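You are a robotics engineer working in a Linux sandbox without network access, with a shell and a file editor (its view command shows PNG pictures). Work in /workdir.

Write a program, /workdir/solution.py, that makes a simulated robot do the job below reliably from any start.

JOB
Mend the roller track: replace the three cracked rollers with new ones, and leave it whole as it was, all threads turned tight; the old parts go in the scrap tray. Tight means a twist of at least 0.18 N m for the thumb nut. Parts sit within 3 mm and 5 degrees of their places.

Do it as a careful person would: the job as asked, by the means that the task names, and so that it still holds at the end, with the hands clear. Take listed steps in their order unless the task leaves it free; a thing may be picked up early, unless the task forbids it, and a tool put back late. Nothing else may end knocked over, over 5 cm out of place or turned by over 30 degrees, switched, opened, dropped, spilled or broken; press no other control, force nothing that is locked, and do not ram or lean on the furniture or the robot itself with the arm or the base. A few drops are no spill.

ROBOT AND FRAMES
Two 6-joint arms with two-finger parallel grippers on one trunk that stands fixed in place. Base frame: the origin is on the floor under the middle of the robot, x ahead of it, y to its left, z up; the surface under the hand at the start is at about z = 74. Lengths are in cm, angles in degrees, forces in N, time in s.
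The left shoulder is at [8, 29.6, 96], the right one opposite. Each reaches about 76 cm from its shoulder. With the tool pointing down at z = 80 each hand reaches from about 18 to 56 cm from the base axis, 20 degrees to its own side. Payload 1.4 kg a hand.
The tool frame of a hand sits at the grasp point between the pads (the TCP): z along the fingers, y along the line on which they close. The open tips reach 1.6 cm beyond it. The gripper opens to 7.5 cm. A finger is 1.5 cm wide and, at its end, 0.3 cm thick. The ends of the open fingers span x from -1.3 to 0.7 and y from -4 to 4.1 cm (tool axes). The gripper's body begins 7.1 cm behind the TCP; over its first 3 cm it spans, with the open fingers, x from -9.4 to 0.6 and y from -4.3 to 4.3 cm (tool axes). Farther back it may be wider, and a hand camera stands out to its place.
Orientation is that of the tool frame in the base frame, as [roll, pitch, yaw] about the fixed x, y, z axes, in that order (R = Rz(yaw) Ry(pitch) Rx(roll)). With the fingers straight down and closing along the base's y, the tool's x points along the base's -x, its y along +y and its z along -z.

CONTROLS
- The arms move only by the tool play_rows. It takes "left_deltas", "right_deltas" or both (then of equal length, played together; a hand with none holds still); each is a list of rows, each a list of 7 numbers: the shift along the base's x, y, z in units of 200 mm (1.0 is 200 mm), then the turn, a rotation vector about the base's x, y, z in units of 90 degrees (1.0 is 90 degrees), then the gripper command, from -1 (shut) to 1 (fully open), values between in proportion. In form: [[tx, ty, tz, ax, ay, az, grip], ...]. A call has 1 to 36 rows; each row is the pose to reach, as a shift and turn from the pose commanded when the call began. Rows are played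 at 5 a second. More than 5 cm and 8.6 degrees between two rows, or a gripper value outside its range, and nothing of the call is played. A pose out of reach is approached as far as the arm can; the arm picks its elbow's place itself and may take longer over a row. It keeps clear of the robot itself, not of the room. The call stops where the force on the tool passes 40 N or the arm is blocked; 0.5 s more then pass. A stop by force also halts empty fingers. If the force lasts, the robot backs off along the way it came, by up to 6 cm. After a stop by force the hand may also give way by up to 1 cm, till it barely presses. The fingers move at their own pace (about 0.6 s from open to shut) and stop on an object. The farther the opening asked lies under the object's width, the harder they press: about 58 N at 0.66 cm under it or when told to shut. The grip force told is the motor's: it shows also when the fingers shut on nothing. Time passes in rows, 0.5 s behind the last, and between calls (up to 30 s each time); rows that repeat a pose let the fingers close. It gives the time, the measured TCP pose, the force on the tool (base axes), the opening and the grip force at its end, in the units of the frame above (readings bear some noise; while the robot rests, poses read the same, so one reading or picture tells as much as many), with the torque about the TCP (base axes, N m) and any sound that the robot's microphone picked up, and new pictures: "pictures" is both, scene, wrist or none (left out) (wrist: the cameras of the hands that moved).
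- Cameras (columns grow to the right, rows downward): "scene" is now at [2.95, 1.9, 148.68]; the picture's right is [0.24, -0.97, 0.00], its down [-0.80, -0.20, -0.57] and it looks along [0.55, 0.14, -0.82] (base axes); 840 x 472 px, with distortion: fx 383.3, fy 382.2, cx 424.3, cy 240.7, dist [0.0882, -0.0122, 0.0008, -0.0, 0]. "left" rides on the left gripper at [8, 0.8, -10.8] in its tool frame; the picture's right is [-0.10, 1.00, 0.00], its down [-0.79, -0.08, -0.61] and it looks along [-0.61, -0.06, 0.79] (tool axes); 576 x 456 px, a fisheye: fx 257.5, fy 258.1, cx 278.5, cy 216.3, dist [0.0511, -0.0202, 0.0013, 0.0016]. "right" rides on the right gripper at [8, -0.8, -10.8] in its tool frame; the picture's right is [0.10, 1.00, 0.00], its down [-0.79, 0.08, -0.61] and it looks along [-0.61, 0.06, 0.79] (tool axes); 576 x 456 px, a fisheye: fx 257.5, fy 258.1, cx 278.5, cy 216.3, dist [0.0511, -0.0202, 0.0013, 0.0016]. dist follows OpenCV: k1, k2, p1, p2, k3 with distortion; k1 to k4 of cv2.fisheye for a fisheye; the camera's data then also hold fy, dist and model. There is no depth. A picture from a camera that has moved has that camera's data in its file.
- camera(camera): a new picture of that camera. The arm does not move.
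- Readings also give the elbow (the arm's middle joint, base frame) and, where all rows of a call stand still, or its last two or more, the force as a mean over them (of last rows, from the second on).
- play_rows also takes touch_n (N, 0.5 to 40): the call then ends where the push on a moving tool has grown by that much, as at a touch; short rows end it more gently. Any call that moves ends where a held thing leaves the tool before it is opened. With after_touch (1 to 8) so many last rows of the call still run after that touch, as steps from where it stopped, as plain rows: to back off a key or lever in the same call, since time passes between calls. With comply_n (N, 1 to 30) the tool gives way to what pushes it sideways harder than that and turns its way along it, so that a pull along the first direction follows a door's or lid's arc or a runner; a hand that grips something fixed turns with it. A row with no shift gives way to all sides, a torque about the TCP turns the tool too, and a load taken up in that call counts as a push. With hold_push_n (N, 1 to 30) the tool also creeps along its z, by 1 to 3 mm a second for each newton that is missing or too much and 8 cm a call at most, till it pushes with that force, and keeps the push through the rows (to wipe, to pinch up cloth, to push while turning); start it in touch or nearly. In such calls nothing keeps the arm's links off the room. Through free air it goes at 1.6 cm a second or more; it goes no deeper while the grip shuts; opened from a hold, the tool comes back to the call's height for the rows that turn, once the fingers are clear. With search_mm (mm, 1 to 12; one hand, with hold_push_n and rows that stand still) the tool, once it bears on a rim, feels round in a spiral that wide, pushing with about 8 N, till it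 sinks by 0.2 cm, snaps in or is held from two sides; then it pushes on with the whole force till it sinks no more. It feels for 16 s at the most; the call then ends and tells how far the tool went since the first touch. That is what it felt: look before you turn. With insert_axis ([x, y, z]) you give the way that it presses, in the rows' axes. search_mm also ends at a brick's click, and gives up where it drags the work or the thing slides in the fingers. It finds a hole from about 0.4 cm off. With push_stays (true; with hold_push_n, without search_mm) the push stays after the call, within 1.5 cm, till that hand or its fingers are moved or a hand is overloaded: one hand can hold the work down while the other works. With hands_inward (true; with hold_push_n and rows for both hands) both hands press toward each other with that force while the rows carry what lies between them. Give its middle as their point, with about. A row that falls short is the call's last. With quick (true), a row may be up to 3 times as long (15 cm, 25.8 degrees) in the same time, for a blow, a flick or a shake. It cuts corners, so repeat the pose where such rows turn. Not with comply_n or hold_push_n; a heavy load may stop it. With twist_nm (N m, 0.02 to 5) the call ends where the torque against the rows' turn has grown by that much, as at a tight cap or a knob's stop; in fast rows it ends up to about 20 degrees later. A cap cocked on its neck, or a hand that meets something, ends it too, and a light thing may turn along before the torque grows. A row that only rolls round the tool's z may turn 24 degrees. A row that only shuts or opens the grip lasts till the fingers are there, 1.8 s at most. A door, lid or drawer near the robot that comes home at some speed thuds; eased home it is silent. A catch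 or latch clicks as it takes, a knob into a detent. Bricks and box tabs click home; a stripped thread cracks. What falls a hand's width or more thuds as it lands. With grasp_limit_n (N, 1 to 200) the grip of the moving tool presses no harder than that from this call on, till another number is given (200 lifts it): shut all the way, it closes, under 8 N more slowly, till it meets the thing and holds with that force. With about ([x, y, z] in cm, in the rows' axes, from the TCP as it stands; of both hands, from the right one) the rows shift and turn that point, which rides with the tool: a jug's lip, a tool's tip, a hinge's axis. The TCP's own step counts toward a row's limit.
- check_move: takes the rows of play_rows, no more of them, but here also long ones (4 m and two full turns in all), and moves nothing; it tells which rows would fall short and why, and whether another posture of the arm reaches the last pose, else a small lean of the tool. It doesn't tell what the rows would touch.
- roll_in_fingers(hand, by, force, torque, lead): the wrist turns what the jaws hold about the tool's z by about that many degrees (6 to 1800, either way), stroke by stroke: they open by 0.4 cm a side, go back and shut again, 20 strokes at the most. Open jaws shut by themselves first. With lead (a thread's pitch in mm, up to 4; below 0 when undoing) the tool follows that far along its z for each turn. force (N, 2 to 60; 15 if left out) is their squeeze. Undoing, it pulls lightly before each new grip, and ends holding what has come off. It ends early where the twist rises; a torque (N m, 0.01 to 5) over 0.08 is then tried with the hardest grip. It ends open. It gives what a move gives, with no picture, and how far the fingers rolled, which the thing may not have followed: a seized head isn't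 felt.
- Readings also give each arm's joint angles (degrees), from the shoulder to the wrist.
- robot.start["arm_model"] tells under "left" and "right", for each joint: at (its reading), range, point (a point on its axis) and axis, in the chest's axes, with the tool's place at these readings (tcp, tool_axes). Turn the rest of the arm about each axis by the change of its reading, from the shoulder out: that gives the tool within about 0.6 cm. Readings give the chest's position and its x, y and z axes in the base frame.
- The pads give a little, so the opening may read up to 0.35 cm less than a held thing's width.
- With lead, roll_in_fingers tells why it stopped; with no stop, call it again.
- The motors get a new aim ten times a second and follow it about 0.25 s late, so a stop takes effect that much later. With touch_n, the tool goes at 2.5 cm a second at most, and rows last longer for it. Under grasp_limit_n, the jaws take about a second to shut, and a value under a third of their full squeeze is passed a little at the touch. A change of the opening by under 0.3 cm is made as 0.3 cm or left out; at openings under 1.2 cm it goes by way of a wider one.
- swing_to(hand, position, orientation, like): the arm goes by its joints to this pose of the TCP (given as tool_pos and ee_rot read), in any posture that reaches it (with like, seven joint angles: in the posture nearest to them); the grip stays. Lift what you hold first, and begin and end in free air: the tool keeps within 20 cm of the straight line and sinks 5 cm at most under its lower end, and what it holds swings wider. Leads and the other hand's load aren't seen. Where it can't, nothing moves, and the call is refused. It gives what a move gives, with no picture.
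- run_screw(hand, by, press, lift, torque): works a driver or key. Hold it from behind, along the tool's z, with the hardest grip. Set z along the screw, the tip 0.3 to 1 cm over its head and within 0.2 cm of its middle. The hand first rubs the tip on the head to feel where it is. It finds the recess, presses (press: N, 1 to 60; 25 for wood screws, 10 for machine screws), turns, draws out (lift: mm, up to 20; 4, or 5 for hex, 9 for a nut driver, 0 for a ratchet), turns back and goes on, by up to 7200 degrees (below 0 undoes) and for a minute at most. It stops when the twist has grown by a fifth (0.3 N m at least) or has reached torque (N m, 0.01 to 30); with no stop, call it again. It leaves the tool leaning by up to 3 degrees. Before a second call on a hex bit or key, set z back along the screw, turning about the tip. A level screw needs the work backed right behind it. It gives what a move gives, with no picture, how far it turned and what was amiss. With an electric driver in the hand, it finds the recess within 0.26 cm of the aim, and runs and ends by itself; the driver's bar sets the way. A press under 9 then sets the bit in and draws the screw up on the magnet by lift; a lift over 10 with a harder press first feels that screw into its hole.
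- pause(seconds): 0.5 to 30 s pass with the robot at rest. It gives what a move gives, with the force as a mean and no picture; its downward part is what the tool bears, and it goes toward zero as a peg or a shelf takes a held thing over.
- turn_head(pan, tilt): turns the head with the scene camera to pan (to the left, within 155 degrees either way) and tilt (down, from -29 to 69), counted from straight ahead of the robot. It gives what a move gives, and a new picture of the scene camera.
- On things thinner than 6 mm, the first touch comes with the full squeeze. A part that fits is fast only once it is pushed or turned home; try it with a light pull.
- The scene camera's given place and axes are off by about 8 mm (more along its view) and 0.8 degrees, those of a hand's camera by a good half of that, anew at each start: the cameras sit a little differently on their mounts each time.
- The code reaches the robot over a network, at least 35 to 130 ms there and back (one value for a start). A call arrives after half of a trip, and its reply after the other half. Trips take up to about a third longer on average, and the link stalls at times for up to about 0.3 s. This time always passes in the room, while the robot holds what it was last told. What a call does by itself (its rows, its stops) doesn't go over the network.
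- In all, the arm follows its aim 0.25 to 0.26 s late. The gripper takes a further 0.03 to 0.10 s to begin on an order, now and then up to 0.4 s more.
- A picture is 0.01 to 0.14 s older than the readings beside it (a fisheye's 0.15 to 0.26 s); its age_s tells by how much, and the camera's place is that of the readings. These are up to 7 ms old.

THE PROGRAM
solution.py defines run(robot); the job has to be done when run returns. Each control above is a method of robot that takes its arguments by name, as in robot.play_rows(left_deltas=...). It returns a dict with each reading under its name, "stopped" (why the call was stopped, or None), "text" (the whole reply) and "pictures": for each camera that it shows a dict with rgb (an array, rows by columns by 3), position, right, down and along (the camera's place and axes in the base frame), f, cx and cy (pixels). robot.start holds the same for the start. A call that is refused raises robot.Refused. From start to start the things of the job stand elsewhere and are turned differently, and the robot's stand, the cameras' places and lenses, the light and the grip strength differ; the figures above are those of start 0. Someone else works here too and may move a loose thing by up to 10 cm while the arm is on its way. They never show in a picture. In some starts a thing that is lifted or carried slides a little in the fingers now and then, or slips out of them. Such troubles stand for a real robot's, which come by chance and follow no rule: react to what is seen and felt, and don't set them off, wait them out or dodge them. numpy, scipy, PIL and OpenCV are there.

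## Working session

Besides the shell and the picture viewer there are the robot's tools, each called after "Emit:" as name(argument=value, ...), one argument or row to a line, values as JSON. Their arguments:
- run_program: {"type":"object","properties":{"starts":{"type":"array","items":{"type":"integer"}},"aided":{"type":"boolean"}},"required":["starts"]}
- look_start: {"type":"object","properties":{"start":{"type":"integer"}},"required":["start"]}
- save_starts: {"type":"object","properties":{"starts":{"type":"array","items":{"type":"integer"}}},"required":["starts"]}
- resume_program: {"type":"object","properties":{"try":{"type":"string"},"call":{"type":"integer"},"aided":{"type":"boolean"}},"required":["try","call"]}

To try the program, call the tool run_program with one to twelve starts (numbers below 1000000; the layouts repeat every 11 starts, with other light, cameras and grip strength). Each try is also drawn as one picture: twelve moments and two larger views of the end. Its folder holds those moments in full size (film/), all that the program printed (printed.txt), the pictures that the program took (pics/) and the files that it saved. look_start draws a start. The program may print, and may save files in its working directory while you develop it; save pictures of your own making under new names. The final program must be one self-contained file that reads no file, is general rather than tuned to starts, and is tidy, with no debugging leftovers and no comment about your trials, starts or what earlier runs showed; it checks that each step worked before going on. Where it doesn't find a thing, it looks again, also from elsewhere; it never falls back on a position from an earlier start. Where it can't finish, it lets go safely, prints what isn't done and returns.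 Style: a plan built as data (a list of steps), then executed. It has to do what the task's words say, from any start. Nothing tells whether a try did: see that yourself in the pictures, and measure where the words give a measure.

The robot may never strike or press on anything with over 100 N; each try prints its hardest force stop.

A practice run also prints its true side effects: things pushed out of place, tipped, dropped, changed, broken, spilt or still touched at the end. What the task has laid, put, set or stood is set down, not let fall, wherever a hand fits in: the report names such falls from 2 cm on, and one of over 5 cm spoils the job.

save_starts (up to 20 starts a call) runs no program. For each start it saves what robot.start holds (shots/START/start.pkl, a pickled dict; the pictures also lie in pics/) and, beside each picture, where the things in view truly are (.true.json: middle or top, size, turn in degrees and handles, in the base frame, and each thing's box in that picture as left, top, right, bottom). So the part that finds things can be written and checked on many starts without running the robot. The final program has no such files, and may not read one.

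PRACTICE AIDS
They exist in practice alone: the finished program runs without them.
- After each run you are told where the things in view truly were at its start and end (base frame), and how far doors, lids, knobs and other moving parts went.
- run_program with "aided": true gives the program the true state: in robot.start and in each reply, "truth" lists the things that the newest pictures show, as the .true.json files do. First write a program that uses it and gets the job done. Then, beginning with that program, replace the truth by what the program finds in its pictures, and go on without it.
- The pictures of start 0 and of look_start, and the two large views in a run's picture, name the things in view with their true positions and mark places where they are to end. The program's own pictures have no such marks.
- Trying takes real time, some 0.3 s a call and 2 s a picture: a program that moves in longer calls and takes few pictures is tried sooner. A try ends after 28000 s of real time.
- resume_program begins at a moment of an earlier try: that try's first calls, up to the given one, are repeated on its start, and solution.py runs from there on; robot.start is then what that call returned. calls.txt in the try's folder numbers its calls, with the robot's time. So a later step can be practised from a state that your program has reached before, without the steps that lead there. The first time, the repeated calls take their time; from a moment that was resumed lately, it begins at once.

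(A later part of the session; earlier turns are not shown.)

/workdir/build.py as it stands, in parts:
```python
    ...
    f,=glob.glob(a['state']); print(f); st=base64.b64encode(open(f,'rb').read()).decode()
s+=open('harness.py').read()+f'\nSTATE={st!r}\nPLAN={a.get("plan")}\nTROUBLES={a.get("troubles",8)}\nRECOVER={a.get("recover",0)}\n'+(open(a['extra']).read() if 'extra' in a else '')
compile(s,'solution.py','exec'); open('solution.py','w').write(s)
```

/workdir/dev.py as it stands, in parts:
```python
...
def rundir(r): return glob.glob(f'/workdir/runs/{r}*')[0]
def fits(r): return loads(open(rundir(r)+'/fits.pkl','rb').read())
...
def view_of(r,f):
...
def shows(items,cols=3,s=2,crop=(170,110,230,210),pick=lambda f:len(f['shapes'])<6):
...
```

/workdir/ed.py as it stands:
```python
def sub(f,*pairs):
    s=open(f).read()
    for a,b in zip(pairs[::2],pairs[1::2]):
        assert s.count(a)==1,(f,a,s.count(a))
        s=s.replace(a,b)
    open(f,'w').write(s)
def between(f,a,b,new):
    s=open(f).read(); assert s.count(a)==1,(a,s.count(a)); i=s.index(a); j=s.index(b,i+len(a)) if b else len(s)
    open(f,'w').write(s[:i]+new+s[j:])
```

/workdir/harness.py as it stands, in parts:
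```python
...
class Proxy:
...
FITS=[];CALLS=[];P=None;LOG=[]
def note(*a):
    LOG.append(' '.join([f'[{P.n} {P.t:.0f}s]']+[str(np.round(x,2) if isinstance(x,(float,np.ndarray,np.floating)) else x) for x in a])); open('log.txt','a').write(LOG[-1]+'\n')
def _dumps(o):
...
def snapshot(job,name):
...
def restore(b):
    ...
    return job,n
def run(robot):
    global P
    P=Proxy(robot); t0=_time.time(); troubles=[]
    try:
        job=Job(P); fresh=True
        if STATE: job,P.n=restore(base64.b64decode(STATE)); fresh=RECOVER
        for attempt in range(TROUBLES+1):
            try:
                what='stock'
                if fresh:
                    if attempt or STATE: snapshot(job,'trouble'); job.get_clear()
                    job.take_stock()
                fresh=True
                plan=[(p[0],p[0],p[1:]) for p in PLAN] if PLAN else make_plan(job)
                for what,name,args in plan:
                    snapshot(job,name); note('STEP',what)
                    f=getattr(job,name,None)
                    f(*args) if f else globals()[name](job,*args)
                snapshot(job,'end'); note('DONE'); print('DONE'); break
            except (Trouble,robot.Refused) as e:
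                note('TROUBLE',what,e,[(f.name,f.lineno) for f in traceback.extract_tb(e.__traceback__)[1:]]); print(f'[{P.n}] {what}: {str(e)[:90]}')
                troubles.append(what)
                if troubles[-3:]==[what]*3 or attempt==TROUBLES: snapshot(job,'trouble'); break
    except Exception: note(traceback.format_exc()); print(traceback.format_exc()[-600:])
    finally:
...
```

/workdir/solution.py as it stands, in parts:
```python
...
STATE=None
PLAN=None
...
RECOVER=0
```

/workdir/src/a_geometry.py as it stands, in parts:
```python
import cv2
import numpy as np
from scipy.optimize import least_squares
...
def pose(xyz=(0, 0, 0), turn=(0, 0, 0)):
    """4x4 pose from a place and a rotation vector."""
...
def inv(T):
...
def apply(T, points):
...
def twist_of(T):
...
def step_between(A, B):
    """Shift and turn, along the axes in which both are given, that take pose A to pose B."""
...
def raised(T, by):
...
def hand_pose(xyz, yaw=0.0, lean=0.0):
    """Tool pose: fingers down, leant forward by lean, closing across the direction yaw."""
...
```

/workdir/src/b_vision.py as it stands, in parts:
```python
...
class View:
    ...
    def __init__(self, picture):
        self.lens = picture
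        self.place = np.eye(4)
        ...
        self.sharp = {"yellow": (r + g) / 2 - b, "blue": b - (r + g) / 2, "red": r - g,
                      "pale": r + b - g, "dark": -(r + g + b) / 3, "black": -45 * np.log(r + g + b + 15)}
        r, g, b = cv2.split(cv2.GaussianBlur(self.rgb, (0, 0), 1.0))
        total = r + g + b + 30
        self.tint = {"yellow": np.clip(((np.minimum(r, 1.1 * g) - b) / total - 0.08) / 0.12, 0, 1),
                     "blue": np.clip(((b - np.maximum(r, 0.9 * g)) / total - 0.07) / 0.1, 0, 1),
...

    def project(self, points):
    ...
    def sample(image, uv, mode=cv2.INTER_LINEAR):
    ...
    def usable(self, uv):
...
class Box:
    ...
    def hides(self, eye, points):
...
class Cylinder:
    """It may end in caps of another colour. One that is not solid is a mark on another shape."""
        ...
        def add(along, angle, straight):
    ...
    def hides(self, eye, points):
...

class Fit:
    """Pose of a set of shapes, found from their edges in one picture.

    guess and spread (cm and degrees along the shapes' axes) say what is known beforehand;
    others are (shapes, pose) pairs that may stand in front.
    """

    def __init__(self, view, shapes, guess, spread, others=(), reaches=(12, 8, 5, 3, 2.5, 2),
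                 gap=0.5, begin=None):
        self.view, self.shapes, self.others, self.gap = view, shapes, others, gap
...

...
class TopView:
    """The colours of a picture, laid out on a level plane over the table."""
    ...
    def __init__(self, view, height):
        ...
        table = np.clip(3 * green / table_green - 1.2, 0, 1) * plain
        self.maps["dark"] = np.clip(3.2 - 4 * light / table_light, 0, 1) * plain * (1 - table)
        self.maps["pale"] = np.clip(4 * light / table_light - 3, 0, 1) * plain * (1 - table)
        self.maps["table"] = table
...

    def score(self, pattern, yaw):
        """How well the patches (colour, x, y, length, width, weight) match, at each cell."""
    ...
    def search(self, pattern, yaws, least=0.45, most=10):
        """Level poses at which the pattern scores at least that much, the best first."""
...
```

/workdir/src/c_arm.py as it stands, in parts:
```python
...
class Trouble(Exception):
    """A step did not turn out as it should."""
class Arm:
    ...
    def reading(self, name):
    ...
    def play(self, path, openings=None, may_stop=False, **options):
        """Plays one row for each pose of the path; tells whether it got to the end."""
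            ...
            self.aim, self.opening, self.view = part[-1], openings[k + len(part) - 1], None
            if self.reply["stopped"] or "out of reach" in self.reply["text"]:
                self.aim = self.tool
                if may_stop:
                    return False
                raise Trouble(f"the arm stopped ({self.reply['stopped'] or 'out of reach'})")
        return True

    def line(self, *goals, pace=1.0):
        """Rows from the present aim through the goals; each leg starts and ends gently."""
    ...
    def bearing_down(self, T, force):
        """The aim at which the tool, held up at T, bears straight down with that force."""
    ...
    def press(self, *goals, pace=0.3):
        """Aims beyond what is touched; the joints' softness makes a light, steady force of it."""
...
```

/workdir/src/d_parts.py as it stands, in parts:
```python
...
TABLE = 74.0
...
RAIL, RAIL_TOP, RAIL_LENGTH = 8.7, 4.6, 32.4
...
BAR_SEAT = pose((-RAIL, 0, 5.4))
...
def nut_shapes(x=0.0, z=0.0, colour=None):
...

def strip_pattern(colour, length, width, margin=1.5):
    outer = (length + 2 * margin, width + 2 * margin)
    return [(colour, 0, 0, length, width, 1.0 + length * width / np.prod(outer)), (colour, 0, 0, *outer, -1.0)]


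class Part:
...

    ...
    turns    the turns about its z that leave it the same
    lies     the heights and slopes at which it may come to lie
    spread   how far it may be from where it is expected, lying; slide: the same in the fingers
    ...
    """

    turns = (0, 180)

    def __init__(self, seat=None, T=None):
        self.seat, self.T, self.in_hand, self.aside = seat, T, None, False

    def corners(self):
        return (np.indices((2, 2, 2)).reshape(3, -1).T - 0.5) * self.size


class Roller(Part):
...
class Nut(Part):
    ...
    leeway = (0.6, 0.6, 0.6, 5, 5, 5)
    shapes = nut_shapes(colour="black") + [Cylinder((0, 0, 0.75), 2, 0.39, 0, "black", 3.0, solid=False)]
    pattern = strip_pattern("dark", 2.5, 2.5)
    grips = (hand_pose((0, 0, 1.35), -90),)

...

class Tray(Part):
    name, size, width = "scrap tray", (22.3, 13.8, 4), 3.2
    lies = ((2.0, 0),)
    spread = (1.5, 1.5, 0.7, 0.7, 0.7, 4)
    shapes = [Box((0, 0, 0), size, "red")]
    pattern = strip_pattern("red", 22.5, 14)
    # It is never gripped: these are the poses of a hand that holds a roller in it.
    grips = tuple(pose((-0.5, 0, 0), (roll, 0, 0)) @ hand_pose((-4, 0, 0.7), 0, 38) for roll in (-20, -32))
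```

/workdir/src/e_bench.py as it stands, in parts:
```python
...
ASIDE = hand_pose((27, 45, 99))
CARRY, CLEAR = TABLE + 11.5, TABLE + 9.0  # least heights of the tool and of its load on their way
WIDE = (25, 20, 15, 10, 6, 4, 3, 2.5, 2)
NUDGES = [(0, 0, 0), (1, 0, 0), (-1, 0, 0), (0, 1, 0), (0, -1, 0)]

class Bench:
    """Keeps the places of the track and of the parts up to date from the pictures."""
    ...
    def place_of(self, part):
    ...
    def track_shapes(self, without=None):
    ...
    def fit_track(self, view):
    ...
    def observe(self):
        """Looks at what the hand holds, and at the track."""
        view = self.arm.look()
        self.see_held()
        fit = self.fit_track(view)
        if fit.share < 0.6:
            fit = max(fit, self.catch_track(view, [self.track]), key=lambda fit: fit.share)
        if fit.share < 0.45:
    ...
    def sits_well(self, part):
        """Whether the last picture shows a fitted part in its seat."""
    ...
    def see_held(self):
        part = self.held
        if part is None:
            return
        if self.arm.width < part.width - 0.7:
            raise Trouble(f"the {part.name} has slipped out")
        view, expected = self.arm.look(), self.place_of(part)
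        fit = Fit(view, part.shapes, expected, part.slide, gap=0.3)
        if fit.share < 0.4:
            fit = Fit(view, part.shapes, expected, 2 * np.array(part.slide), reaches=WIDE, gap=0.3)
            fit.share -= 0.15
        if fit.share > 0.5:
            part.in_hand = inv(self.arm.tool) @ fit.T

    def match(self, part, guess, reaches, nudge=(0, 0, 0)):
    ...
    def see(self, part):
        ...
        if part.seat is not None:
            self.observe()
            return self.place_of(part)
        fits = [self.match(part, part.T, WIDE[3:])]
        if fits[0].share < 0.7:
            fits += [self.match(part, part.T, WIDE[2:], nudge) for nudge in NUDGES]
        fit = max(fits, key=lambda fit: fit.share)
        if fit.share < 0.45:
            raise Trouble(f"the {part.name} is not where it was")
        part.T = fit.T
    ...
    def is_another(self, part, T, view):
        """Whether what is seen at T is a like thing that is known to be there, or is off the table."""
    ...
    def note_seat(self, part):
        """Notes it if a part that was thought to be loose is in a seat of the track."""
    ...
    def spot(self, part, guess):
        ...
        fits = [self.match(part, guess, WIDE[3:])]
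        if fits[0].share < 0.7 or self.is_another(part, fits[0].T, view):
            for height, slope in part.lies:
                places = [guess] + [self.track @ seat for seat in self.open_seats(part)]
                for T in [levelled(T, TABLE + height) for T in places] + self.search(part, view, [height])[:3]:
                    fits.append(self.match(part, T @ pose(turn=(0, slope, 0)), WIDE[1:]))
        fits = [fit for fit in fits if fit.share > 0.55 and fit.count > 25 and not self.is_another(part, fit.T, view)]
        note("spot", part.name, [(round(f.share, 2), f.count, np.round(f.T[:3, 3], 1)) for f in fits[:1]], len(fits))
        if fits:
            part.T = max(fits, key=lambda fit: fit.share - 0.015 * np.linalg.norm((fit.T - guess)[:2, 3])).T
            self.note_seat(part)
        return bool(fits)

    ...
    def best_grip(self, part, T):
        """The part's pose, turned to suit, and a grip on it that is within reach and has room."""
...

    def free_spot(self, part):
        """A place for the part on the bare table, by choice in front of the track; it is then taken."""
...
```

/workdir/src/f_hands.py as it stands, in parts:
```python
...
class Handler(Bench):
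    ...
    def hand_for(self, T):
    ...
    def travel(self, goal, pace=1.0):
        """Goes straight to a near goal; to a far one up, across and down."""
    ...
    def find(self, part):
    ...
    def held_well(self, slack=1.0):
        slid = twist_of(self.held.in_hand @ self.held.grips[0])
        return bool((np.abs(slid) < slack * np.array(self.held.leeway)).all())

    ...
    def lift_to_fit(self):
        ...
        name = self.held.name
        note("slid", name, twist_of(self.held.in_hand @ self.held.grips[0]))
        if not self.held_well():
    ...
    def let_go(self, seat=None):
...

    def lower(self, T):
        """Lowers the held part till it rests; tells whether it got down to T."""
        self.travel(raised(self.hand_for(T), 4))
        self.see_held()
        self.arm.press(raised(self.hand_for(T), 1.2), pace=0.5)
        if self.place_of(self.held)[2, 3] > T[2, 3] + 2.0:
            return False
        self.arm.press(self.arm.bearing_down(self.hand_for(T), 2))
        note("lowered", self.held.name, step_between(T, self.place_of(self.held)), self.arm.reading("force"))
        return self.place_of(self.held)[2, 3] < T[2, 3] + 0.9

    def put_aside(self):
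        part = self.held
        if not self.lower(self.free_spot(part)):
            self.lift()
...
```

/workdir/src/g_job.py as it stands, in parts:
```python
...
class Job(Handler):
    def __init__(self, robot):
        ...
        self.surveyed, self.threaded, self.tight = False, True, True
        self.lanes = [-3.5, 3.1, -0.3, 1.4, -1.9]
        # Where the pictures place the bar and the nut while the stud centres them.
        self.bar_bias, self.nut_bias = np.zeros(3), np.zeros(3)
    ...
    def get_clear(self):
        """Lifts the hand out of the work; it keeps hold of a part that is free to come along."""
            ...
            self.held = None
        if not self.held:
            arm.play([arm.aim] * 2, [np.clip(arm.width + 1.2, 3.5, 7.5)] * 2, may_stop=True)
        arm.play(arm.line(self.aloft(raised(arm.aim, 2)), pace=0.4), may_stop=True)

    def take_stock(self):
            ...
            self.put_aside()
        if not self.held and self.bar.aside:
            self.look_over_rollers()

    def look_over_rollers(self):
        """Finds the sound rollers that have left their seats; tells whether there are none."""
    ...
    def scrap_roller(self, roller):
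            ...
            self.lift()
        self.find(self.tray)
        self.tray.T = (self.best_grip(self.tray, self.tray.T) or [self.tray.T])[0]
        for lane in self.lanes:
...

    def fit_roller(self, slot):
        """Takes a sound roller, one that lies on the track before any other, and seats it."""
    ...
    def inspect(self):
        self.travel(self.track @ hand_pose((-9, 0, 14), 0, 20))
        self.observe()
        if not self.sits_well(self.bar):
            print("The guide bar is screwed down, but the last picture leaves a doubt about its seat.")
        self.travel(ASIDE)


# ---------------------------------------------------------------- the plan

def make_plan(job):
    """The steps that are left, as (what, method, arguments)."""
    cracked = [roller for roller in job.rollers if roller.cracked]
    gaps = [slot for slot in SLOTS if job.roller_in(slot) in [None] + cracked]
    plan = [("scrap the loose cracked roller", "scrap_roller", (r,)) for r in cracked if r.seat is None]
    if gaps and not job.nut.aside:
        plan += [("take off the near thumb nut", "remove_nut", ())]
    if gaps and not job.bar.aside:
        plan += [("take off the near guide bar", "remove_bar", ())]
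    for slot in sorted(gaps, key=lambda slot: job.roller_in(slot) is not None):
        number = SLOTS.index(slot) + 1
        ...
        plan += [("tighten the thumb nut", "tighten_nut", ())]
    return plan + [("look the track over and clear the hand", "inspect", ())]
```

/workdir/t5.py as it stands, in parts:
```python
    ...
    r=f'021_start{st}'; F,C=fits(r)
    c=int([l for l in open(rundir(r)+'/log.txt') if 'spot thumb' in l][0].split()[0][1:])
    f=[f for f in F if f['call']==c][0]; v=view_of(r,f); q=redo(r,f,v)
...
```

```bash
cd /workdir; cat > t6.py <<'E'
from dev import *
rng=np.random.default_rng(0)
items=[]
for st in range(3,15):
    r=f'021_start{st}'; F,C=fits(r); by={}
    for f in F:
        if len(f['shapes'])==3 and f['shapes'][0].colour=='black' and f['call'] not in by: by[f['call']]=f
    for c,f in by.items():
        if st==7 and 378<c<394 or st==10 and c==365: continue
        items.append((st,c,f,view_of(r,f)))
print(len(items))
def sc(q,tol):
    if not hasattr(q,'last'): return 0,0
    uv,n,miss,clear,col,P=q.last; good=(np.abs(miss)<tol)&(clear>0.15)
    a=[good[col==c].mean() for c in set(col)]
    return min(a),np.mean(a)
for K,rad,hole,w,pw in ((100,1.4,0.36,3,0),(150,1.4,0.36,3,0),(150,1.4,0.37,3,0.4),(150,1.4,0.38,3,0.6)):
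    sh=[Cylinder((0,0,0.35),2,rad,0.8,'drab'),Cylinder((0,0,-0.4),2,0.8,0.7),Cylinder((0,0,0.75),2,hole,0,'hole',w,solid=False)]
    res={'loose':[],'held':[],'false':[]}
    for st,c,f,v in items:
        r,g,b=cv2.split(v.rgb); v.sharp['hole']=v.sharp['black'] if not pw else -45*((r+g+b+15)/100)**pw/pw
        r,g,b=cv2.split(cv2.GaussianBlur(v.rgb,(0,0),0.7)); v.sharp['drab']=v.sharp['black']+K*(r+b-2*g)/(r+g+b+30)
        q=Fit(v,sh,*f['a'],**f['kw']); m='held' if len(f['a'])==2 else 'loose'; res[m].append([*sc(q,1.2),*sc(q,1.7),st,c])
        if m=='loose' and f['a'][0][2,3]<76 and c%2==0:
            for k in range(16):
                T=pose((*rng.uniform(-14,14,2),rng.choice([0,6])))@f['a'][0]
                p=Fit(v,sh,T,Nut.spread,(),WIDE[1:],0.3)
                if p.count>20 and np.linalg.norm(v.project(p.T[:3,3])-v.project(q.T[:3,3]))>20: res['false'].append([*sc(p,1.2),*sc(p,1.7)])
    print(K,rad,hole,w,pw)
    for m in ('loose','held'): a=np.array(res[m]); print('  ',m,np.percentile(a[:,:4],[3,10,50],axis=0).T.ravel(),a[np.argsort(a[:,3])[:4],3:].ravel())
    print('   false',len(res['false']),np.sort(np.array(res['false']),0)[-3:].T.ravel())
E
python t6.py
```

```text
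190
100 1.4 0.36 3 0
   loose [0.32 0.54 0.71 0.44 0.61 0.8  0.36 0.59 0.79 0.5  0.67 0.85] [  0.     3.   356.     0.11  10.   372.     0.48  10.   363.     0.53   6.   415.  ]
   held [0.35 0.42 0.57 0.56 0.64 0.7  0.43 0.51 0.65 0.63 0.7  0.77] [  0.57  10.   384.     0.62   9.    82.     0.62  10.   387.     0.63  10.   389.  ]
   false 39 [0.45 0.5  0.52 0.5  0.52 0.58 0.52 0.58 0.59 0.58 0.61 0.65]
150 1.4 0.36 3 0
   loose [0.32 0.5  0.69 0.46 0.62 0.8  0.39 0.56 0.79 0.52 0.67 0.87] [  0.     3.   356.     0.11  10.   372.     0.52  10.   363.     0.53   6.   415.  ]
   held [0.35 0.42 0.57 0.57 0.63 0.71 0.43 0.51 0.66 0.66 0.69 0.78] [  0.62   9.    82.     0.63  10.   384.     0.64  10.   389.     0.65   9.   367.  ]
   false 36 [0.43 0.48 0.5  0.5  0.53 0.56 0.47 0.52 0.59 0.52 0.58 0.61]
150 1.4 0.37 3 0.4
   loose [0.18 0.54 0.79 0.4  0.62 0.87 0.25 0.6  0.84 0.48 0.67 0.9 ] [  0.     3.   356.     0.11  10.   372.     0.46  10.   363.     0.5    6.   415.  ]
   held [0.36 0.42 0.56 0.58 0.64 0.72 0.44 0.5  0.65 0.66 0.69 0.78] [  0.6    9.   102.     0.6   10.   389.     0.65   9.    96.     0.65  10.   384.  ]
   false 36 [0.34 0.42 0.5  0.43 0.5  0.5  0.36 0.47 0.5  0.49 0.55 0.56]
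150 1.4 0.38 3 0.6
   loose [0.18 0.46 0.79 0.37 0.63 0.87 0.26 0.55 0.84 0.46 0.68 0.9 ] [  0.     3.   356.     0.14  10.   372.     0.33  10.   363.     0.59  10.   378.  ]
   held [0.34 0.42 0.56 0.58 0.64 0.74 0.4  0.51 0.64 0.66 0.7  0.8 ] [  0.6    3.   370.     0.63   6.   106.     0.65  10.   387.     0.66   3.   377.  ]
   false 24 [0.29 0.31 0.34 0.37 0.41 0.53 0.34 0.36 0.39 0.41 0.44 0.55]
```

```bash
cd /workdir; python - <<'E'
from ed import *
sub('src/b_vision.py','''                      "pale": r + b - g, "dark": -(r + g + b) / 3, "black": -45 * np.log(r + g + b + 15)}
        r, g, b = cv2.split(cv2.GaussianBlur(self.rgb, (0, 0), 1.0))
        total = r + g + b + 30
''','''                      "pale": r + b - g, "dark": -(r + g + b) / 3, "black": -18 * (r + g + b + 15) ** 0.4}
        r, g, b = cv2.split(cv2.GaussianBlur(self.rgb, (0, 0), 1.0))
        total = r + g + b + 30
        self.sharp["drab"] = self.sharp["black"] + 150 * (r + b - 2 * g) / total
        self.sharp["bore"] = -self.sharp["yellow"]
''','''        self.maps["dark"] = np.clip(3.2 - 4 * light / table_light, 0, 1) * plain * (1 - table)
''','''        self.maps["drab"] = np.clip(5 - 4 * light / table_light, 0, 1) * plain * (1 - table)
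''')
sub('src/d_parts.py','''    shapes = nut_shapes(colour="black") + [Cylinder((0, 0, 0.75), 2, 0.39, 0, "black", 3.0, solid=False)]
    pattern = strip_pattern("dark", 2.5, 2.5)''','''    shapes = nut_shapes(colour="drab") + [Cylinder((0, 0, 0.75), 2, 0.37, 0, "black", 3.0, solid=False)]
    pattern = strip_pattern("drab", 2.5, 2.5)''')
E
cat > t7.py <<'E'
from dev import *
for st in range(3,15):
    r=f'021_start{st}'; F,C=fits(r)
    c=int([l for l in open(rundir(r)+'/log.txt') if 'spot thumb' in l][0].split()[0][1:])
    f=[f for f in F if f['call']==c][0]; v=view_of(r,f); q=Fit(v,Nut.shapes,*f['a'],**f['kw'])
    def rep(v):
        tv=TopView(v,TABLE+1.1); S=tv.score(Nut.pattern,0); fs=tv.search(Nut.pattern,[0],0.3)
        return [(round(float(np.linalg.norm((T-q.T)[:2,3])),1),round(float(S[tuple(np.round((T[:2,3]-tv.CORNER)/tv.CELL).astype(int))]),2)) for T in fs[:5]]
    print(st,round(q.share,2),round(q.firm,2),rep(v))
    seen=set()
    for g in F:
        if g['cam']=='scene' and g['call']>110 and g['call'] not in seen: seen.add(g['call']); print('      scene',g['call'],rep(view_of(r,g)))
E
python t7.py
```

```text
3 0.93 0.92 [(0.3, 0.84), (26.4, 0.69), (12.1, 0.66), (35.7, 0.65), (17.8, 0.63)]
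4 0.95 0.95 [(0.1, 0.85), (27.0, 0.74), (37.3, 0.72), (12.5, 0.7), (33.8, 0.66)]
5 0.81 0.78 [(0.3, 0.87), (34.6, 0.7), (26.2, 0.68), (18.5, 0.64), (13.2, 0.62)]
      scene 162 [(0.1, 0.83), (29.9, 0.82), (60.0, 0.76), (26.8, 0.72), (24.9, 0.71)]
      scene 170 [(0.1, 0.83), (29.9, 0.82), (60.0, 0.8), (60.2, 0.73), (26.8, 0.72)]
6 0.9 0.87 [(0.3, 0.85), (32.6, 0.71), (26.5, 0.7), (12.9, 0.63), (18.2, 0.61)]
      scene 344 [(30.2, 0.84), (0.2, 0.82), (58.5, 0.73), (59.6, 0.68), (57.6, 0.66)]
      scene 360 [(30.2, 0.84), (0.2, 0.81), (58.5, 0.74), (58.9, 0.7), (57.3, 0.67)]
7 0.82 0.81 [(0.2, 0.86), (36.9, 0.69), (27.5, 0.68), (19.4, 0.63), (13.4, 0.6)]
      scene 162 [(0.2, 0.87), (30.9, 0.83), (27.6, 0.74), (25.7, 0.7), (25.2, 0.67)]
8 0.97 0.97 [(0.2, 0.85), (26.5, 0.78), (32.5, 0.66), (13.0, 0.63), (33.6, 0.63)]
9 0.92 0.88 [(0.3, 0.8), (25.7, 0.7), (12.4, 0.69), (31.9, 0.68), (15.9, 0.66)]
10 0.94 0.93 [(0.2, 0.85), (26.9, 0.74), (13.2, 0.69), (17.7, 0.61), (33.4, 0.57)]
      scene 370 [(30.4, 0.81), (0.1, 0.77), (58.0, 0.69), (60.6, 0.68), (24.4, 0.66)]
11 0.91 0.87 [(0.2, 0.82), (27.5, 0.75), (34.2, 0.66), (12.7, 0.61), (18.8, 0.6)]
12 0.97 0.97 [(0.0, 0.82), (37.2, 0.74), (34.5, 0.72), (26.4, 0.69), (8.5, 0.63)]
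13 0.95 0.92 [(0.2, 0.85), (25.2, 0.71), (31.7, 0.69), (34.4, 0.69), (13.2, 0.67)]
      scene 311 [(30.0, 0.8), (0.3, 0.78), (60.0, 0.71), (61.1, 0.67), (27.0, 0.67)]
      scene 487 [(0.3, 0.82), (30.0, 0.81), (60.0, 0.71), (61.1, 0.67), (61.6, 0.65)]
14 0.94 0.92 [(0.2, 0.83), (26.2, 0.76), (33.0, 0.74), (11.7, 0.68), (17.7, 0.64)]
```

```bash
cd /workdir; cat > t8.py <<'E'
from dev import *
def barshapes(col,r=0.47):
    return [Box((0,0,0),(2,RAIL_LENGTH,1.6),'yellow')]+[Cylinder((0,y,0.8),2,0.36,0,col,0.7,solid=False) for y in (-10.4,10.4)]+[Cylinder((0,0,0.8),2,r,0,col,2.0,solid=False)]
rows=[]
for st in map(int,sys.argv[1:]):
    r=f'021_start{st}'; F,C=fits(r); first={}
    for f in F:
        if len(f['shapes'])==4 and len(f['a'])==2 and f['call'] not in first: first[f['call']]=f
    prev=None
    for c,f in first.items():
        tr=[g for g in F if g['call']==c and len(g['shapes'])>=6]
        if not tr or st==13 and c<500: continue
        t=max(tr,key=lambda g:g['share']); v=view_of(r,f); rel=inv(BAR_SEAT)@inv(t['T'])@f['T']
        g=f['a'][0]
        if rel[2,3]<2.6: g=g@pose((0,-rel[1,3]+0.15,0))
        o=[st,c,rel[2,3]]
        for col in ('dark','bore'):
            q=Fit(v,barshapes(col),g,f['a'][1],[(t['shapes'],t['T'])],gap=0.3); x=inv(BAR_SEAT)@inv(t['T'])@q.T
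            o+=[q.share,q.firm,x[1,3],x[2,3]]
        rows.append(o)
a=np.array(rows)
for lo,hi in ((-1,0.5),(0.5,1.3),(1.3,2.6),(2.6,9)):
    s=a[(a[:,2]>lo)&(a[:,2]<=hi)]; print(lo,hi,len(s)); print('  mean',s[:,3:].mean(0)); print('  std ',s[:,3:].std(0)); print('  min ',s[:,3:].min(0)); print('  max ',s[:,3:].max(0))
E
python t8.py 3 4 5 6 7 8 9 10 11 12 13 14
```

```text
-1 0.5 23
  mean [0.87 0.7  0.09 0.07 0.88 0.7  0.04 0.07]
  std  [0.07 0.32 0.27 0.11 0.11 0.33 0.24 0.11]
  min  [ 0.7   0.   -0.37 -0.3   0.46  0.   -0.37 -0.31]
  max  [0.96 0.98 0.78 0.31 0.97 0.97 0.76 0.29]
0.5 1.3 25
  mean [0.85 0.61 0.16 0.85 0.9  0.78 0.08 0.85]
  std  [0.07 0.24 0.2  0.15 0.07 0.23 0.18 0.14]
  min  [ 0.74  0.   -0.25  0.61  0.75  0.16 -0.21  0.58]
  max  [0.98 0.99 0.56 1.24 0.98 0.99 0.55 1.21]
1.3 2.6 36
  mean [ 0.91  0.83  0.01  1.88  0.88  0.68 -0.    1.87]
  std  [0.05 0.12 0.12 0.19 0.07 0.2  0.12 0.19]
  min  [ 0.82  0.59 -0.23  1.53  0.77  0.37 -0.22  1.52]
  max  [0.99 0.99 0.27 2.41 0.99 0.99 0.26 2.43]
2.6 9 35
  mean [ 0.85  0.66 -0.04  3.39  0.82  0.55 -0.05  3.39]
  std  [0.06 0.17 0.2  0.37 0.05 0.11 0.2  0.35]
  min  [ 0.75  0.37 -0.42  2.86  0.73  0.36 -0.43  2.89]
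  max  [0.98 0.96 0.44 4.32 0.97 0.91 0.43 4.21]
```

```bash
cd /workdir; grep -h "spot scrap" runs/021_start8/log.txt; grep -E "lane|lowered cracked" runs/021_start8/log.txt | cut -c1-60; python -c "
from dev import *
shows([('021_start'+a,b) for a,b in (('8',154),('7',227),('7',164),('12',213),('8',276),('3',268))],3,1.1,(80,0,400,330),lambda f:len(f['shapes'])==1)"
```

```text
[154 344s] spot scrap tray [(0.8, 142, array([ 52.1, -13.9,  76.9]))] 1
[213 435s] spot scrap tray [(0.7, 175, array([ 52.7, -13.9,  76.8]))] 1
[276 533s] spot scrap tray [(0.74, 172, array([ 53. , -13.5,  76.9]))] 1
[154 344s] lane -3.5 3 [ 52.1  -13.93  76.93  -0.24   0.39  
[158 354s] lowered cracked roller [-0.18  0.08 -0.22  0.46  
[213 435s] lane 3.1 3 [ 52.73 -13.93  76.84  -1.1    0.64  -
[217 445s] lowered cracked roller [-0.12  0.17 -0.13  0.47 -
[276 533s] lane -0.3 3 [ 53.02 -13.53  76.87  -0.85   0.34  
[280 540s] lane 1.4 3 [ 53.02 -13.53  76.87  -0.85   0.34  -
[284 547s] lane -1.9 3 [ 53.02 -13.53  76.87  -0.85   0.34  
[288 554s] lane -3.5 3 [ 53.02 -13.53  76.87  -0.85   0.34  
[292 563s] lowered cracked roller [-0.2  -0.08 -0.19 -0.3   
```

View /workdir/tmp/a.png

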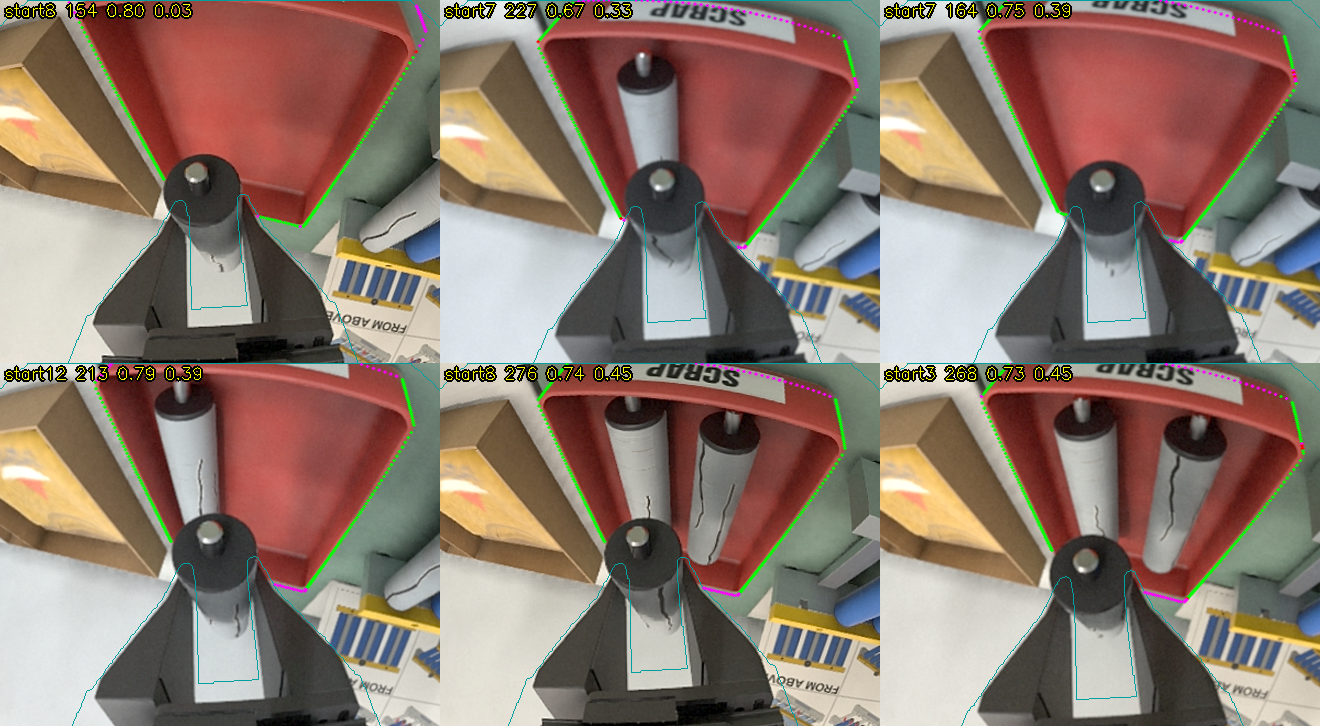

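```bash
cd /workdir; python - <<'E'
from ed import *
sub('src/b_vision.py','''        self.sharp["bore"] = -self.sharp["yellow"]
''','','''    others are (shapes, pose) pairs that may stand in front.
''','''    others are (shapes, pose) pairs that may stand in front. share tells how much of the outline
    was met, firm the same for those edges that fix the worse known of its x and y.
''')
sub('src/c_arm.py','''            if self.reply["stopped"] or "out of reach" in self.reply["text"]:
                self.aim = self.tool
''','''            short = "out of reach" in self.reply["text"] and np.linalg.norm((self.aim - self.tool)[:3, 3]) > 2.5
            if self.reply["stopped"] or short:
                self.aim = self.tool
''')
sub('src/d_parts.py','''def strip_pattern(colour, length, width, margin=1.5):
    outer = (length + 2 * margin, width + 2 * margin)
    return [(colour, 0, 0, length, width, 1.0 + length * width / np.prod(outer)), (colour, 0, 0, *outer, -1.0)]
''','''def strip_pattern(colour, length, width, margin=1.5, against=1.0):
    """A strip of a colour, and a margin in which that colour counts against it."""
    outer = (length + 2 * margin, width + 2 * margin)
    return [(colour, 0, 0, length, width, 1 + against * length * width / np.prod(outer)),
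            (colour, 0, 0, *outer, -against)]
''','strip_pattern("drab", 2.5, 2.5)','strip_pattern("drab", 2.5, 2.5, 2, 2)',
'''    turns = (0, 180)

    def __init__(self, seat=None, T=None):''','''    turns, firm = (0, 180), 0.3

    def __init__(self, seat=None, T=None):''',
'''    lies     the heights''','''    firm     how firm a fit has to be to count
    lies     the heights''',
'''    lies = ((2.0, 0),)
''','''    lies, firm = ((2.0, 0),), 0.2
''',
'''    # It is never gripped: these are the poses of a hand that holds a roller in it.
    grips = tuple(pose((-0.5, 0, 0), (roll, 0, 0))''','''    # It is never gripped: above these poses a hand that holds a roller sees it well.
    grips = tuple(pose((-3, 0, 0), (roll, 0, 0))''',
'''    def corners(self):''','''    def is_shown(self, fit, least):
        return fit.share > least and fit.firm > self.firm and fit.count > 25

    def corners(self):''')
sub('src/e_bench.py','''        part = self.held
        if part is None:
            return
        if self.arm.width < part.width - 0.7:
            raise Trouble(f"the {part.name} has slipped out")
        view, expected = self.arm.look(), self.place_of(part)
        fit = Fit(view, part.shapes, expected, part.slide, gap=0.3)
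        if fit.share < 0.4:
            fit = Fit(view, part.shapes, expected, 2 * np.array(part.slide), reaches=WIDE, gap=0.3)
            fit.share -= 0.15
        if fit.share > 0.5:
            part.in_hand = inv(self.arm.tool) @ fit.T
''','''        """Notes how the held part lies in the fingers; tells whether the picture shows it."""
        part = self.held
        if self.arm.width < part.width - 0.7:
            raise Trouble(f"the {part.name} has slipped out")
        view, expected, others = self.arm.look(), self.place_of(part), [(self.track_shapes(), self.track)]
        for give, reaches, least in ((1, NEAR, 0.5), (2, WIDE, 0.65)):
            fit = Fit(view, part.shapes, expected, give * np.array(part.slide), others, reaches, 0.3)
            if part.is_shown(fit, least):
                part.in_hand = inv(self.arm.tool) @ fit.T
                return True
        note("held unseen", part.name, fit.share, fit.firm, fit.count)
        return False
''','''        view = self.arm.look()
        self.see_held()
        fit = self.fit_track(view)
''','''        view = self.arm.look()
        if self.held:
            self.see_held()
        fit = self.fit_track(view)
''','''        if fits[0].share < 0.7:
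            fits += [self.match(part, part.T, WIDE[2:], nudge) for nudge in NUDGES]
        fit = max(fits, key=lambda fit: fit.share)
        if fit.share < 0.45:
            raise''','''        if min(fits[0].share, fits[0].firm) < 0.65:
            fits += [self.match(part, part.T, WIDE[2:], nudge) for nudge in NUDGES]
        fit = max(fits, key=lambda fit: fit.share + fit.firm)
        if not part.is_shown(fit, 0.45):
            note("unseen", part.name, fit.share, fit.firm, fit.count)
            raise''','''        if fits[0].share < 0.7 or self.is_another(part, fits[0].T, view):
''','''        if min(fits[0].share, fits[0].firm) < 0.7 or self.is_another(part, fits[0].T, view):
            fits += [self.match(part, guess, WIDE[2:], 1.3 * np.array(nudge)) for nudge in NUDGES]
''','self.search(part, view, [height])[:3]:','self.search(part, view, [height])[:4]:',
'''        fits = [fit for fit in fits if fit.share > 0.55 and fit.count > 25 and not self.is_another(part, fit.T, view)]
        note("spot", part.name, [(round(f.share, 2), f.count, np.round(f.T[:3, 3], 1)) for f in fits[:1]], len(fits))
        if fits:
            part.T = max(fits, key=lambda fit: fit.share - 0.015 * np.linalg.norm((fit.T - guess)[:2, 3])).T
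            self.note_seat(part)
''','''        fits = [fit for fit in fits if part.is_shown(fit, 0.6) and not self.is_another(part, fit.T, view)]
        fits.sort(key=lambda fit: 0.03 * np.linalg.norm((fit.T - guess)[:2, 3]) - fit.share - fit.firm)
        note("spot", part.name, [(round(f.share, 2), round(f.firm, 2), f.count, twist_of(f.T), np.linalg.norm((f.T - guess)[:2, 3]).round(1)) for f in fits[:1]], len(fits))
        if fits:
            part.T = fits[0].T
            self.note_seat(part)
''','WIDE = (25, 20, 15, 10, 6, 4, 3, 2.5, 2)\n','',
'''    def free_spot(self, part):''','''    def free_lane(self):
        """Where across the scrap tray the held roller finds most room; of equal places, the outermost."""
        view, across, lanes = self.arm.look(), np.arange(-6.4, 6.5, 0.2), np.arange(-3.9, 3.2, 0.2)
        points = apply(self.tray.T, [(x, y, 0) for y in across for x in np.arange(-7, 1)])
        uv, to = view.project(points), inv(self.place_of(self.held))
        seen = view.usable(uv) & ~self.held.shapes[0].hides(apply(to, view.place[:3, 3]), apply(to, points))
        covered, seen = (a.reshape(len(across), -1).sum(1) for a in (seen * (1 - view.sample(view.tint["red"], uv)), seen))
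        taken = np.clip(2 * covered / (seen + 0.01) - 0.7, 0, 1)
        note("tray", "".join(str(min(int(10 * t), 9)) for t in taken))
        return lanes[np.argmin(np.clip(2.6 - np.abs(lanes[:, None] - across), 0, 1) @ taken - 0.05 * np.abs(lanes))]

    def free_spot(self, part):''')
sub('src/b_vision.py','''class Fit:
''','''NEAR, WIDE = (12, 8, 5, 3, 2.5, 2), (25, 20, 15, 10, 6, 4, 3, 2.5, 2)  # pixels within which edges are sought


class Fit:
''','''others=(), reaches=(12, 8, 5, 3, 2.5, 2),
                 gap=0.5, begin=None):''','''others=(), reaches=NEAR, gap=0.5, begin=None):''')
sub('src/f_hands.py','''        slid = twist_of(self.held.in_hand @ self.held.grips[0])
''','''        slid = twist_of(self.held.grips[0] @ self.held.in_hand)
''','''            self.observe()
            if not self.held_well(1.2):
''','''            self.observe()
            if not (self.see_held() and self.held_well(1.2)):
''','note("slid", name, twist_of(self.held.in_hand @ self.held.grips[0]))','note("slid", name, twist_of(self.held.grips[0] @ self.held.in_hand))')
between('src/f_hands.py','    def lower(self, T):','    def put_aside','''    def lower(self, T):
        """Lowers the held part toward T till it rests; tells how far above T that is."""
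        self.travel(raised(self.hand_for(T), 4))
        self.see_held()
        self.arm.press(raised(self.hand_for(T), 1.2), pace=0.5)
        if (self.place_of(self.held) - T)[2, 3] < 2.0:
            self.arm.press(self.arm.bearing_down(self.hand_for(T), 2))
        note("lowered", self.held.name, step_between(T, self.place_of(self.held)), self.arm.reading("force"))
        return (self.place_of(self.held) - T)[2, 3]

''')
sub('src/f_hands.py','if not self.lower(self.free_spot(part)):','if self.lower(self.free_spot(part)) > 0.9:')
between('src/g_job.py','''        self.find(self.tray)
''','    def fit_roller','''        # A roller that comes to rest against another settles beside it when it is let go.
        for rest in (0.9, 0.9, 2.0, 2.0, 3.0):
            self.find(self.tray)
            self.tray.T = (self.best_grip(self.tray, self.tray.T) or [self.tray.T])[0]
            places = [self.tray.T @ pose((-0.5, self.free_lane(), 0), (roll, 0, 0)) for roll in (-12, -20, -30)]
            place = next((T for T in places if self.arm.reaches(self.hand_for(T))), None)
            if place is None:
                raise Trouble("the scrap tray is out of reach")
            note("lane", (inv(self.tray.T) @ place)[1, 3])
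            if self.lower(place) < rest:
                self.let_go()
                return self.rollers.remove(roller)
        raise Trouble("there is no room in the scrap tray")

''')
sub('src/g_job.py','''        self.lanes = [-3.5, 3.1, -0.3, 1.4, -1.9]
''','','''        if not self.held and self.bar.aside:
            self.look_over_rollers()
''','''        if not self.held:
            self.look_over_rollers()
''','''        self.travel(self.track @ hand_pose((-9, 0, 14), 0, 20))
        self.observe()
        if not self.sits_well(self.bar):
            print("The guide bar is screwed down, but the last picture leaves a doubt about its seat.")
        self.travel(ASIDE)
''','''        self.travel(self.track @ hand_pose((-9, 0, 14), 0, 20))
        self.observe()
        if not self.sits_well(self.bar):
            print("The guide bar is screwed down, but the last picture leaves a doubt about its seat.")
        self.travel(ASIDE)

    def give_up(self):
        """Sets down what the hand holds, if need be just where it is, and draws back."""
        arm = self.arm
        with suppress(Trouble, self.robot.Refused):
            self.get_clear()
            if self.held:
                self.put_aside()
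        with suppress(Trouble, self.robot.Refused):
            if self.held:
                arm.play(arm.line(raised(arm.aim, TABLE - arm.aim[2, 3]), pace=0.3), may_stop=True, touch_n=6)
                self.let_go()
            self.travel(ASIDE)
''','''    return plan + [("look the track over and clear the hand", "inspect", ())]
''','''    return plan + [("check the rollers once more", "check_rollers", ()),
                   ("look the track over and clear the hand", "inspect", ())]


def run(robot):
    job, plan, setbacks = Job(robot), [("mend the track", None, ())], []
    while len(setbacks) < 16 and (len(setbacks) < 4 or len(set(setbacks[-4:])) > 1):
        what = "take stock"
        try:
            if setbacks:
                job.get_clear()
            job.take_stock()
            plan = make_plan(job)
            while plan:
                what, method, arguments = plan[0]
                note("STEP", what, job=job, name=method)
                getattr(job, method)(*arguments)
                plan.pop(0)
            print("The track is mended.")
            return
        except (Trouble, robot.Refused) as trouble:
            note("TROUBLE", what, trouble, job=job, name="trouble")
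            print(f"Could not {what}: {trouble}")
            setbacks.append(what)
    job.give_up()
    print("Not done:", "; ".join(what for what, _, _ in plan))
''')
sub('src/a_geometry.py','import cv2\n','from contextlib import suppress\n\nimport cv2\n')
sub('src/c_arm.py','''raise Trouble(f"the arm stopped ({self.reply['stopped'] or 'out of reach'})")''','''raise Trouble((self.reply["stopped"] or "the place is out of reach").split(";")[0])''')
# harness: wrap the real run
sub('harness.py','def note(*a):\n','''def note(*a,job=None,name=None):
    if job: snapshot(job,name)
    if name=='trouble': a+=([(f.name,f.lineno) for f in traceback.extract_tb(a[2].__traceback__)[1:]],)
''')
between('harness.py','def run(robot):',None,'''_run=run
def run(robot):
    global P,Job,make_plan
    P=Proxy(robot); t0=_time.time()
    try:
        if STATE:
            job,P.n=restore(base64.b64decode(STATE)); J=Job
            if RECOVER: job.get_clear()
            else:
                once=[J.take_stock]
                def skip(self): J.take_stock=once[0]
                J.take_stock=skip
            J.__init__=lambda self,robot: self.__dict__.update(job.__dict__)
        if PLAN:
            real=make_plan; todo=[PLAN]
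            make_plan=lambda job: [(p[0],p[0],p[1:]) for p in todo.pop()] if todo else real(job)
        _run(P); note('END')
    except Exception: note(traceback.format_exc()); print(traceback.format_exc()[-600:])
    finally:
        open('fits.pkl','wb').write(_dumps((FITS,CALLS))); print(f'pics {P.pics} real {_time.time()-t0:.0f}s')
''')
E
cat > t9.py <<'E'
from dev import *
def note(*a): print('   ',*a,end=' ')
class A:
    def look(s): return s.v
for st in range(3,15):
    r=f'021_start{st}'; F,C=fits(r)
    for l in open(rundir(r)+'/log.txt'):
        if 'spot scrap' in l:
            c=int(l.split()[0][1:]); t=max((f for f in F if f['call']==c and len(f['shapes'])==1),key=lambda f:f['share'])
            b=Bench.__new__(Bench); b.arm=A(); b.arm.v=view_of(r,t); b.arm.tool=np.eye(4); b.tray=Tray(); b.tray.T=t['T'] if t['T'][0,0]>0 else t['T']@pose(turn=(0,0,180))
            b.held=Roller('pale'); b.held.in_hand=t['a'][2][1][1]
            print(st,c,round(b.free_lane(),1))
E
python t9.py; python t7.py
```

```text
3 0.93 0.92 [(0.3, 0.78), (26.7, 0.52), (39.0, 0.48), (26.7, 0.42), (21.4, 0.42)]
4 0.95 0.95 [(0.1, 0.8), (27.0, 0.56), (37.3, 0.53), (33.6, 0.5), (33.2, 0.43)]
5 0.81 0.78 [(0.3, 0.81), (26.2, 0.52), (34.6, 0.41), (19.0, 0.38), (29.6, 0.37)]
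      scene 162 [(0.1, 0.78), (29.9, 0.71), (26.8, 0.58), (24.9, 0.56), (60.0, 0.51)]
      scene 170 [(0.1, 0.77), (29.9, 0.71), (60.0, 0.59), (26.8, 0.58), (24.9, 0.56)]
6 0.9 0.87 [(0.3, 0.79), (32.6, 0.53), (26.5, 0.53), (35.3, 0.39), (13.0, 0.39)]
      scene 344 [(0.2, 0.76), (30.2, 0.76), (58.5, 0.46), (25.2, 0.46), (25.3, 0.44)]
      scene 360 [(30.2, 0.76), (0.2, 0.75), (25.2, 0.47), (58.5, 0.47), (25.3, 0.45)]
7 0.82 0.81 [(0.2, 0.8), (27.5, 0.5), (40.8, 0.48), (39.2, 0.47), (42.8, 0.42)]
      scene 162 [(0.2, 0.8), (30.9, 0.75), (27.6, 0.6), (25.7, 0.53), (25.2, 0.52)]
8 0.97 0.97 [(0.2, 0.8), (26.5, 0.59), (33.8, 0.48), (20.7, 0.37), (32.5, 0.36)]
9 0.92 0.88 [(0.3, 0.76), (25.7, 0.54), (15.9, 0.51), (32.1, 0.44), (12.7, 0.43)]
10 0.94 0.93 [(0.2, 0.79), (26.9, 0.57), (33.4, 0.46), (13.3, 0.43), (38.4, 0.34)]
      scene 370 [(30.4, 0.73), (0.1, 0.72), (58.0, 0.58), (24.4, 0.49), (35.9, 0.45)]
11 0.91 0.87 [(0.2, 0.76), (27.5, 0.55), (34.2, 0.51), (41.1, 0.45), (32.4, 0.42)]
12 0.97 0.97 [(0.0, 0.77), (37.2, 0.57), (26.4, 0.52), (34.5, 0.48), (40.1, 0.44)]
13 0.95 0.92 [(0.2, 0.79), (25.2, 0.53), (15.9, 0.49), (25.7, 0.47), (31.7, 0.41)]
      scene 311 [(0.3, 0.73), (30.0, 0.72), (40.3, 0.49), (25.0, 0.48), (27.0, 0.47)]
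      scene 487 [(0.3, 0.76), (30.0, 0.73), (40.3, 0.47), (25.0, 0.46), (60.0, 0.45)]
14 0.94 0.92 [(0.2, 0.78), (26.2, 0.57), (33.0, 0.55), (11.7, 0.41), (11.8, 0.4)]Traceback (most recent call last):
  File "/workdir/t9.py", line 12, in <module>
    print(st,c,round(b.free_lane(),1))
                     ~~~~~~~~~~~^^
  File "<string>", line 198, in free_lane
NameError: name 'note' is not defined. Did you mean: 'None'?
```

```bash
cd /workdir; echo "def note(*a,**k): print('   ',*a,end=' ')" >> dev.py; python t9.py
```

```text
    tray 00000000000000000000000000000000000000000000000000000000000000000 3 150 -3.9
    tray 00000000009999999999999999998000000000000000000000000000000000000 3 211 3.1
    tray 00000000099999999999999999900000000000799999999999999990000000000 3 268 0.5
    tray 00000000000000000000000000000000000000000000000000000000000000000 4 150 -3.9
    tray 00000000000000000009999999999999999990000000000000000000000000000 4 209 3.1
    tray 99999999999999994000000000000000000000099999999999999999000000000 4 274 -0.9
    tray 00000000000000000000000000000000000000000000000000000000000000000 5 156 -3.9
    tray 00000000000000000000000000000000000000000000000000000000000000000 5 164 -3.9
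    tray 00000000000000000000000000000000000000000000000000000000000000000 5 172 -3.9
    tray 00000000009999999999999999993000000000000000000000000000000000000 5 238 3.1
    tray 00000000399999999999999999900000000000009999999999999999600000000 5 297 0.5
    tray 00000000000000000000000000000000000000000000000000000000000000000 6 158 -3.9
    tray 00000000000999999999999999992000000000000000000000000000000000000 6 217 3.1
    tray 00000000099999999999999999940000009999999999999999700000000000000 6 278 3.1
    tray 00000000000000000000000000000000000000000000000000000000000000000 7 156 -3.9
    tray 00000000000000000000000000000000000000000000000000000000000000000 7 164 -3.9
    tray 00000000009999999999999999990000000000000000000000000000000000000 7 227 3.1
    tray 00000000000699999999999999999000000000009999999999999999900000000 7 290 0.9
    tray 00000000000000000000000000000000000000000000000000000000000000000 8 154 -3.9
    tray 00000000009999999999999999990000000000000000000000000000000000000 8 213 3.1
    tray 00000000099999999999999999900000000999999999999999900000000000000 8 276 -1.1
    tray 00000000000000000000000000000000000000000000000000000000000000000 9 152 -3.9
    tray 00000000009999999999999999999000000000000000000000000000000000000 9 216 3.1
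    tray 00000000099999999999999999990000008999999999999999900000000000000 9 277 3.1
    tray 00000000000000000000000000000000000000000000000000000000000000000 10 156 -3.9
    tray 00000000000008999999999999999990000000000000000000000000000000000 10 215 3.1
    tray 00000000000099999999999999999900000000999999999999999990000000000 10 282 -3.9
    tray 00000000000000000000000000000000000000000000000000000000000000000 11 158 -3.9
    tray 00000000009999999999999999993000000000000000000000000000000000000 11 221 3.1
    tray 00000000009999999999999999990000000000009999999999999999900000000 11 292 0.7
    tray 00000000000000000000000000000000000000000000000000000000000000000 12 154 -3.9
    tray 00049999999999999999990000000000000000000000000000000000000000000 12 213 3.1
    tray 00699999999999999999700000000000000000000099999999999999999000000 12 275 -0.3
    tray 00000000000000000000000000000000000000000000000000000000000000000 13 156 -3.9
    tray 00000000009999999999999999990000000000000000000000000000000000000 13 224 3.1
    tray 00000000499999999999999999900000000999999999999999930000000000000 13 287 -1.1
    tray 00000099999999999999999997039999999999999999200000000000000000000 13 313 3.1
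    tray 00000000000000000000000000000000000000000000000000000000000000000 14 152 -3.9
    tray 00000000000099999999999999999950000000000000000000000000000000000 14 213 3.1
    tray 00000000000999999999999999999000000000000006999999999999999900000 14 275 0.9
```

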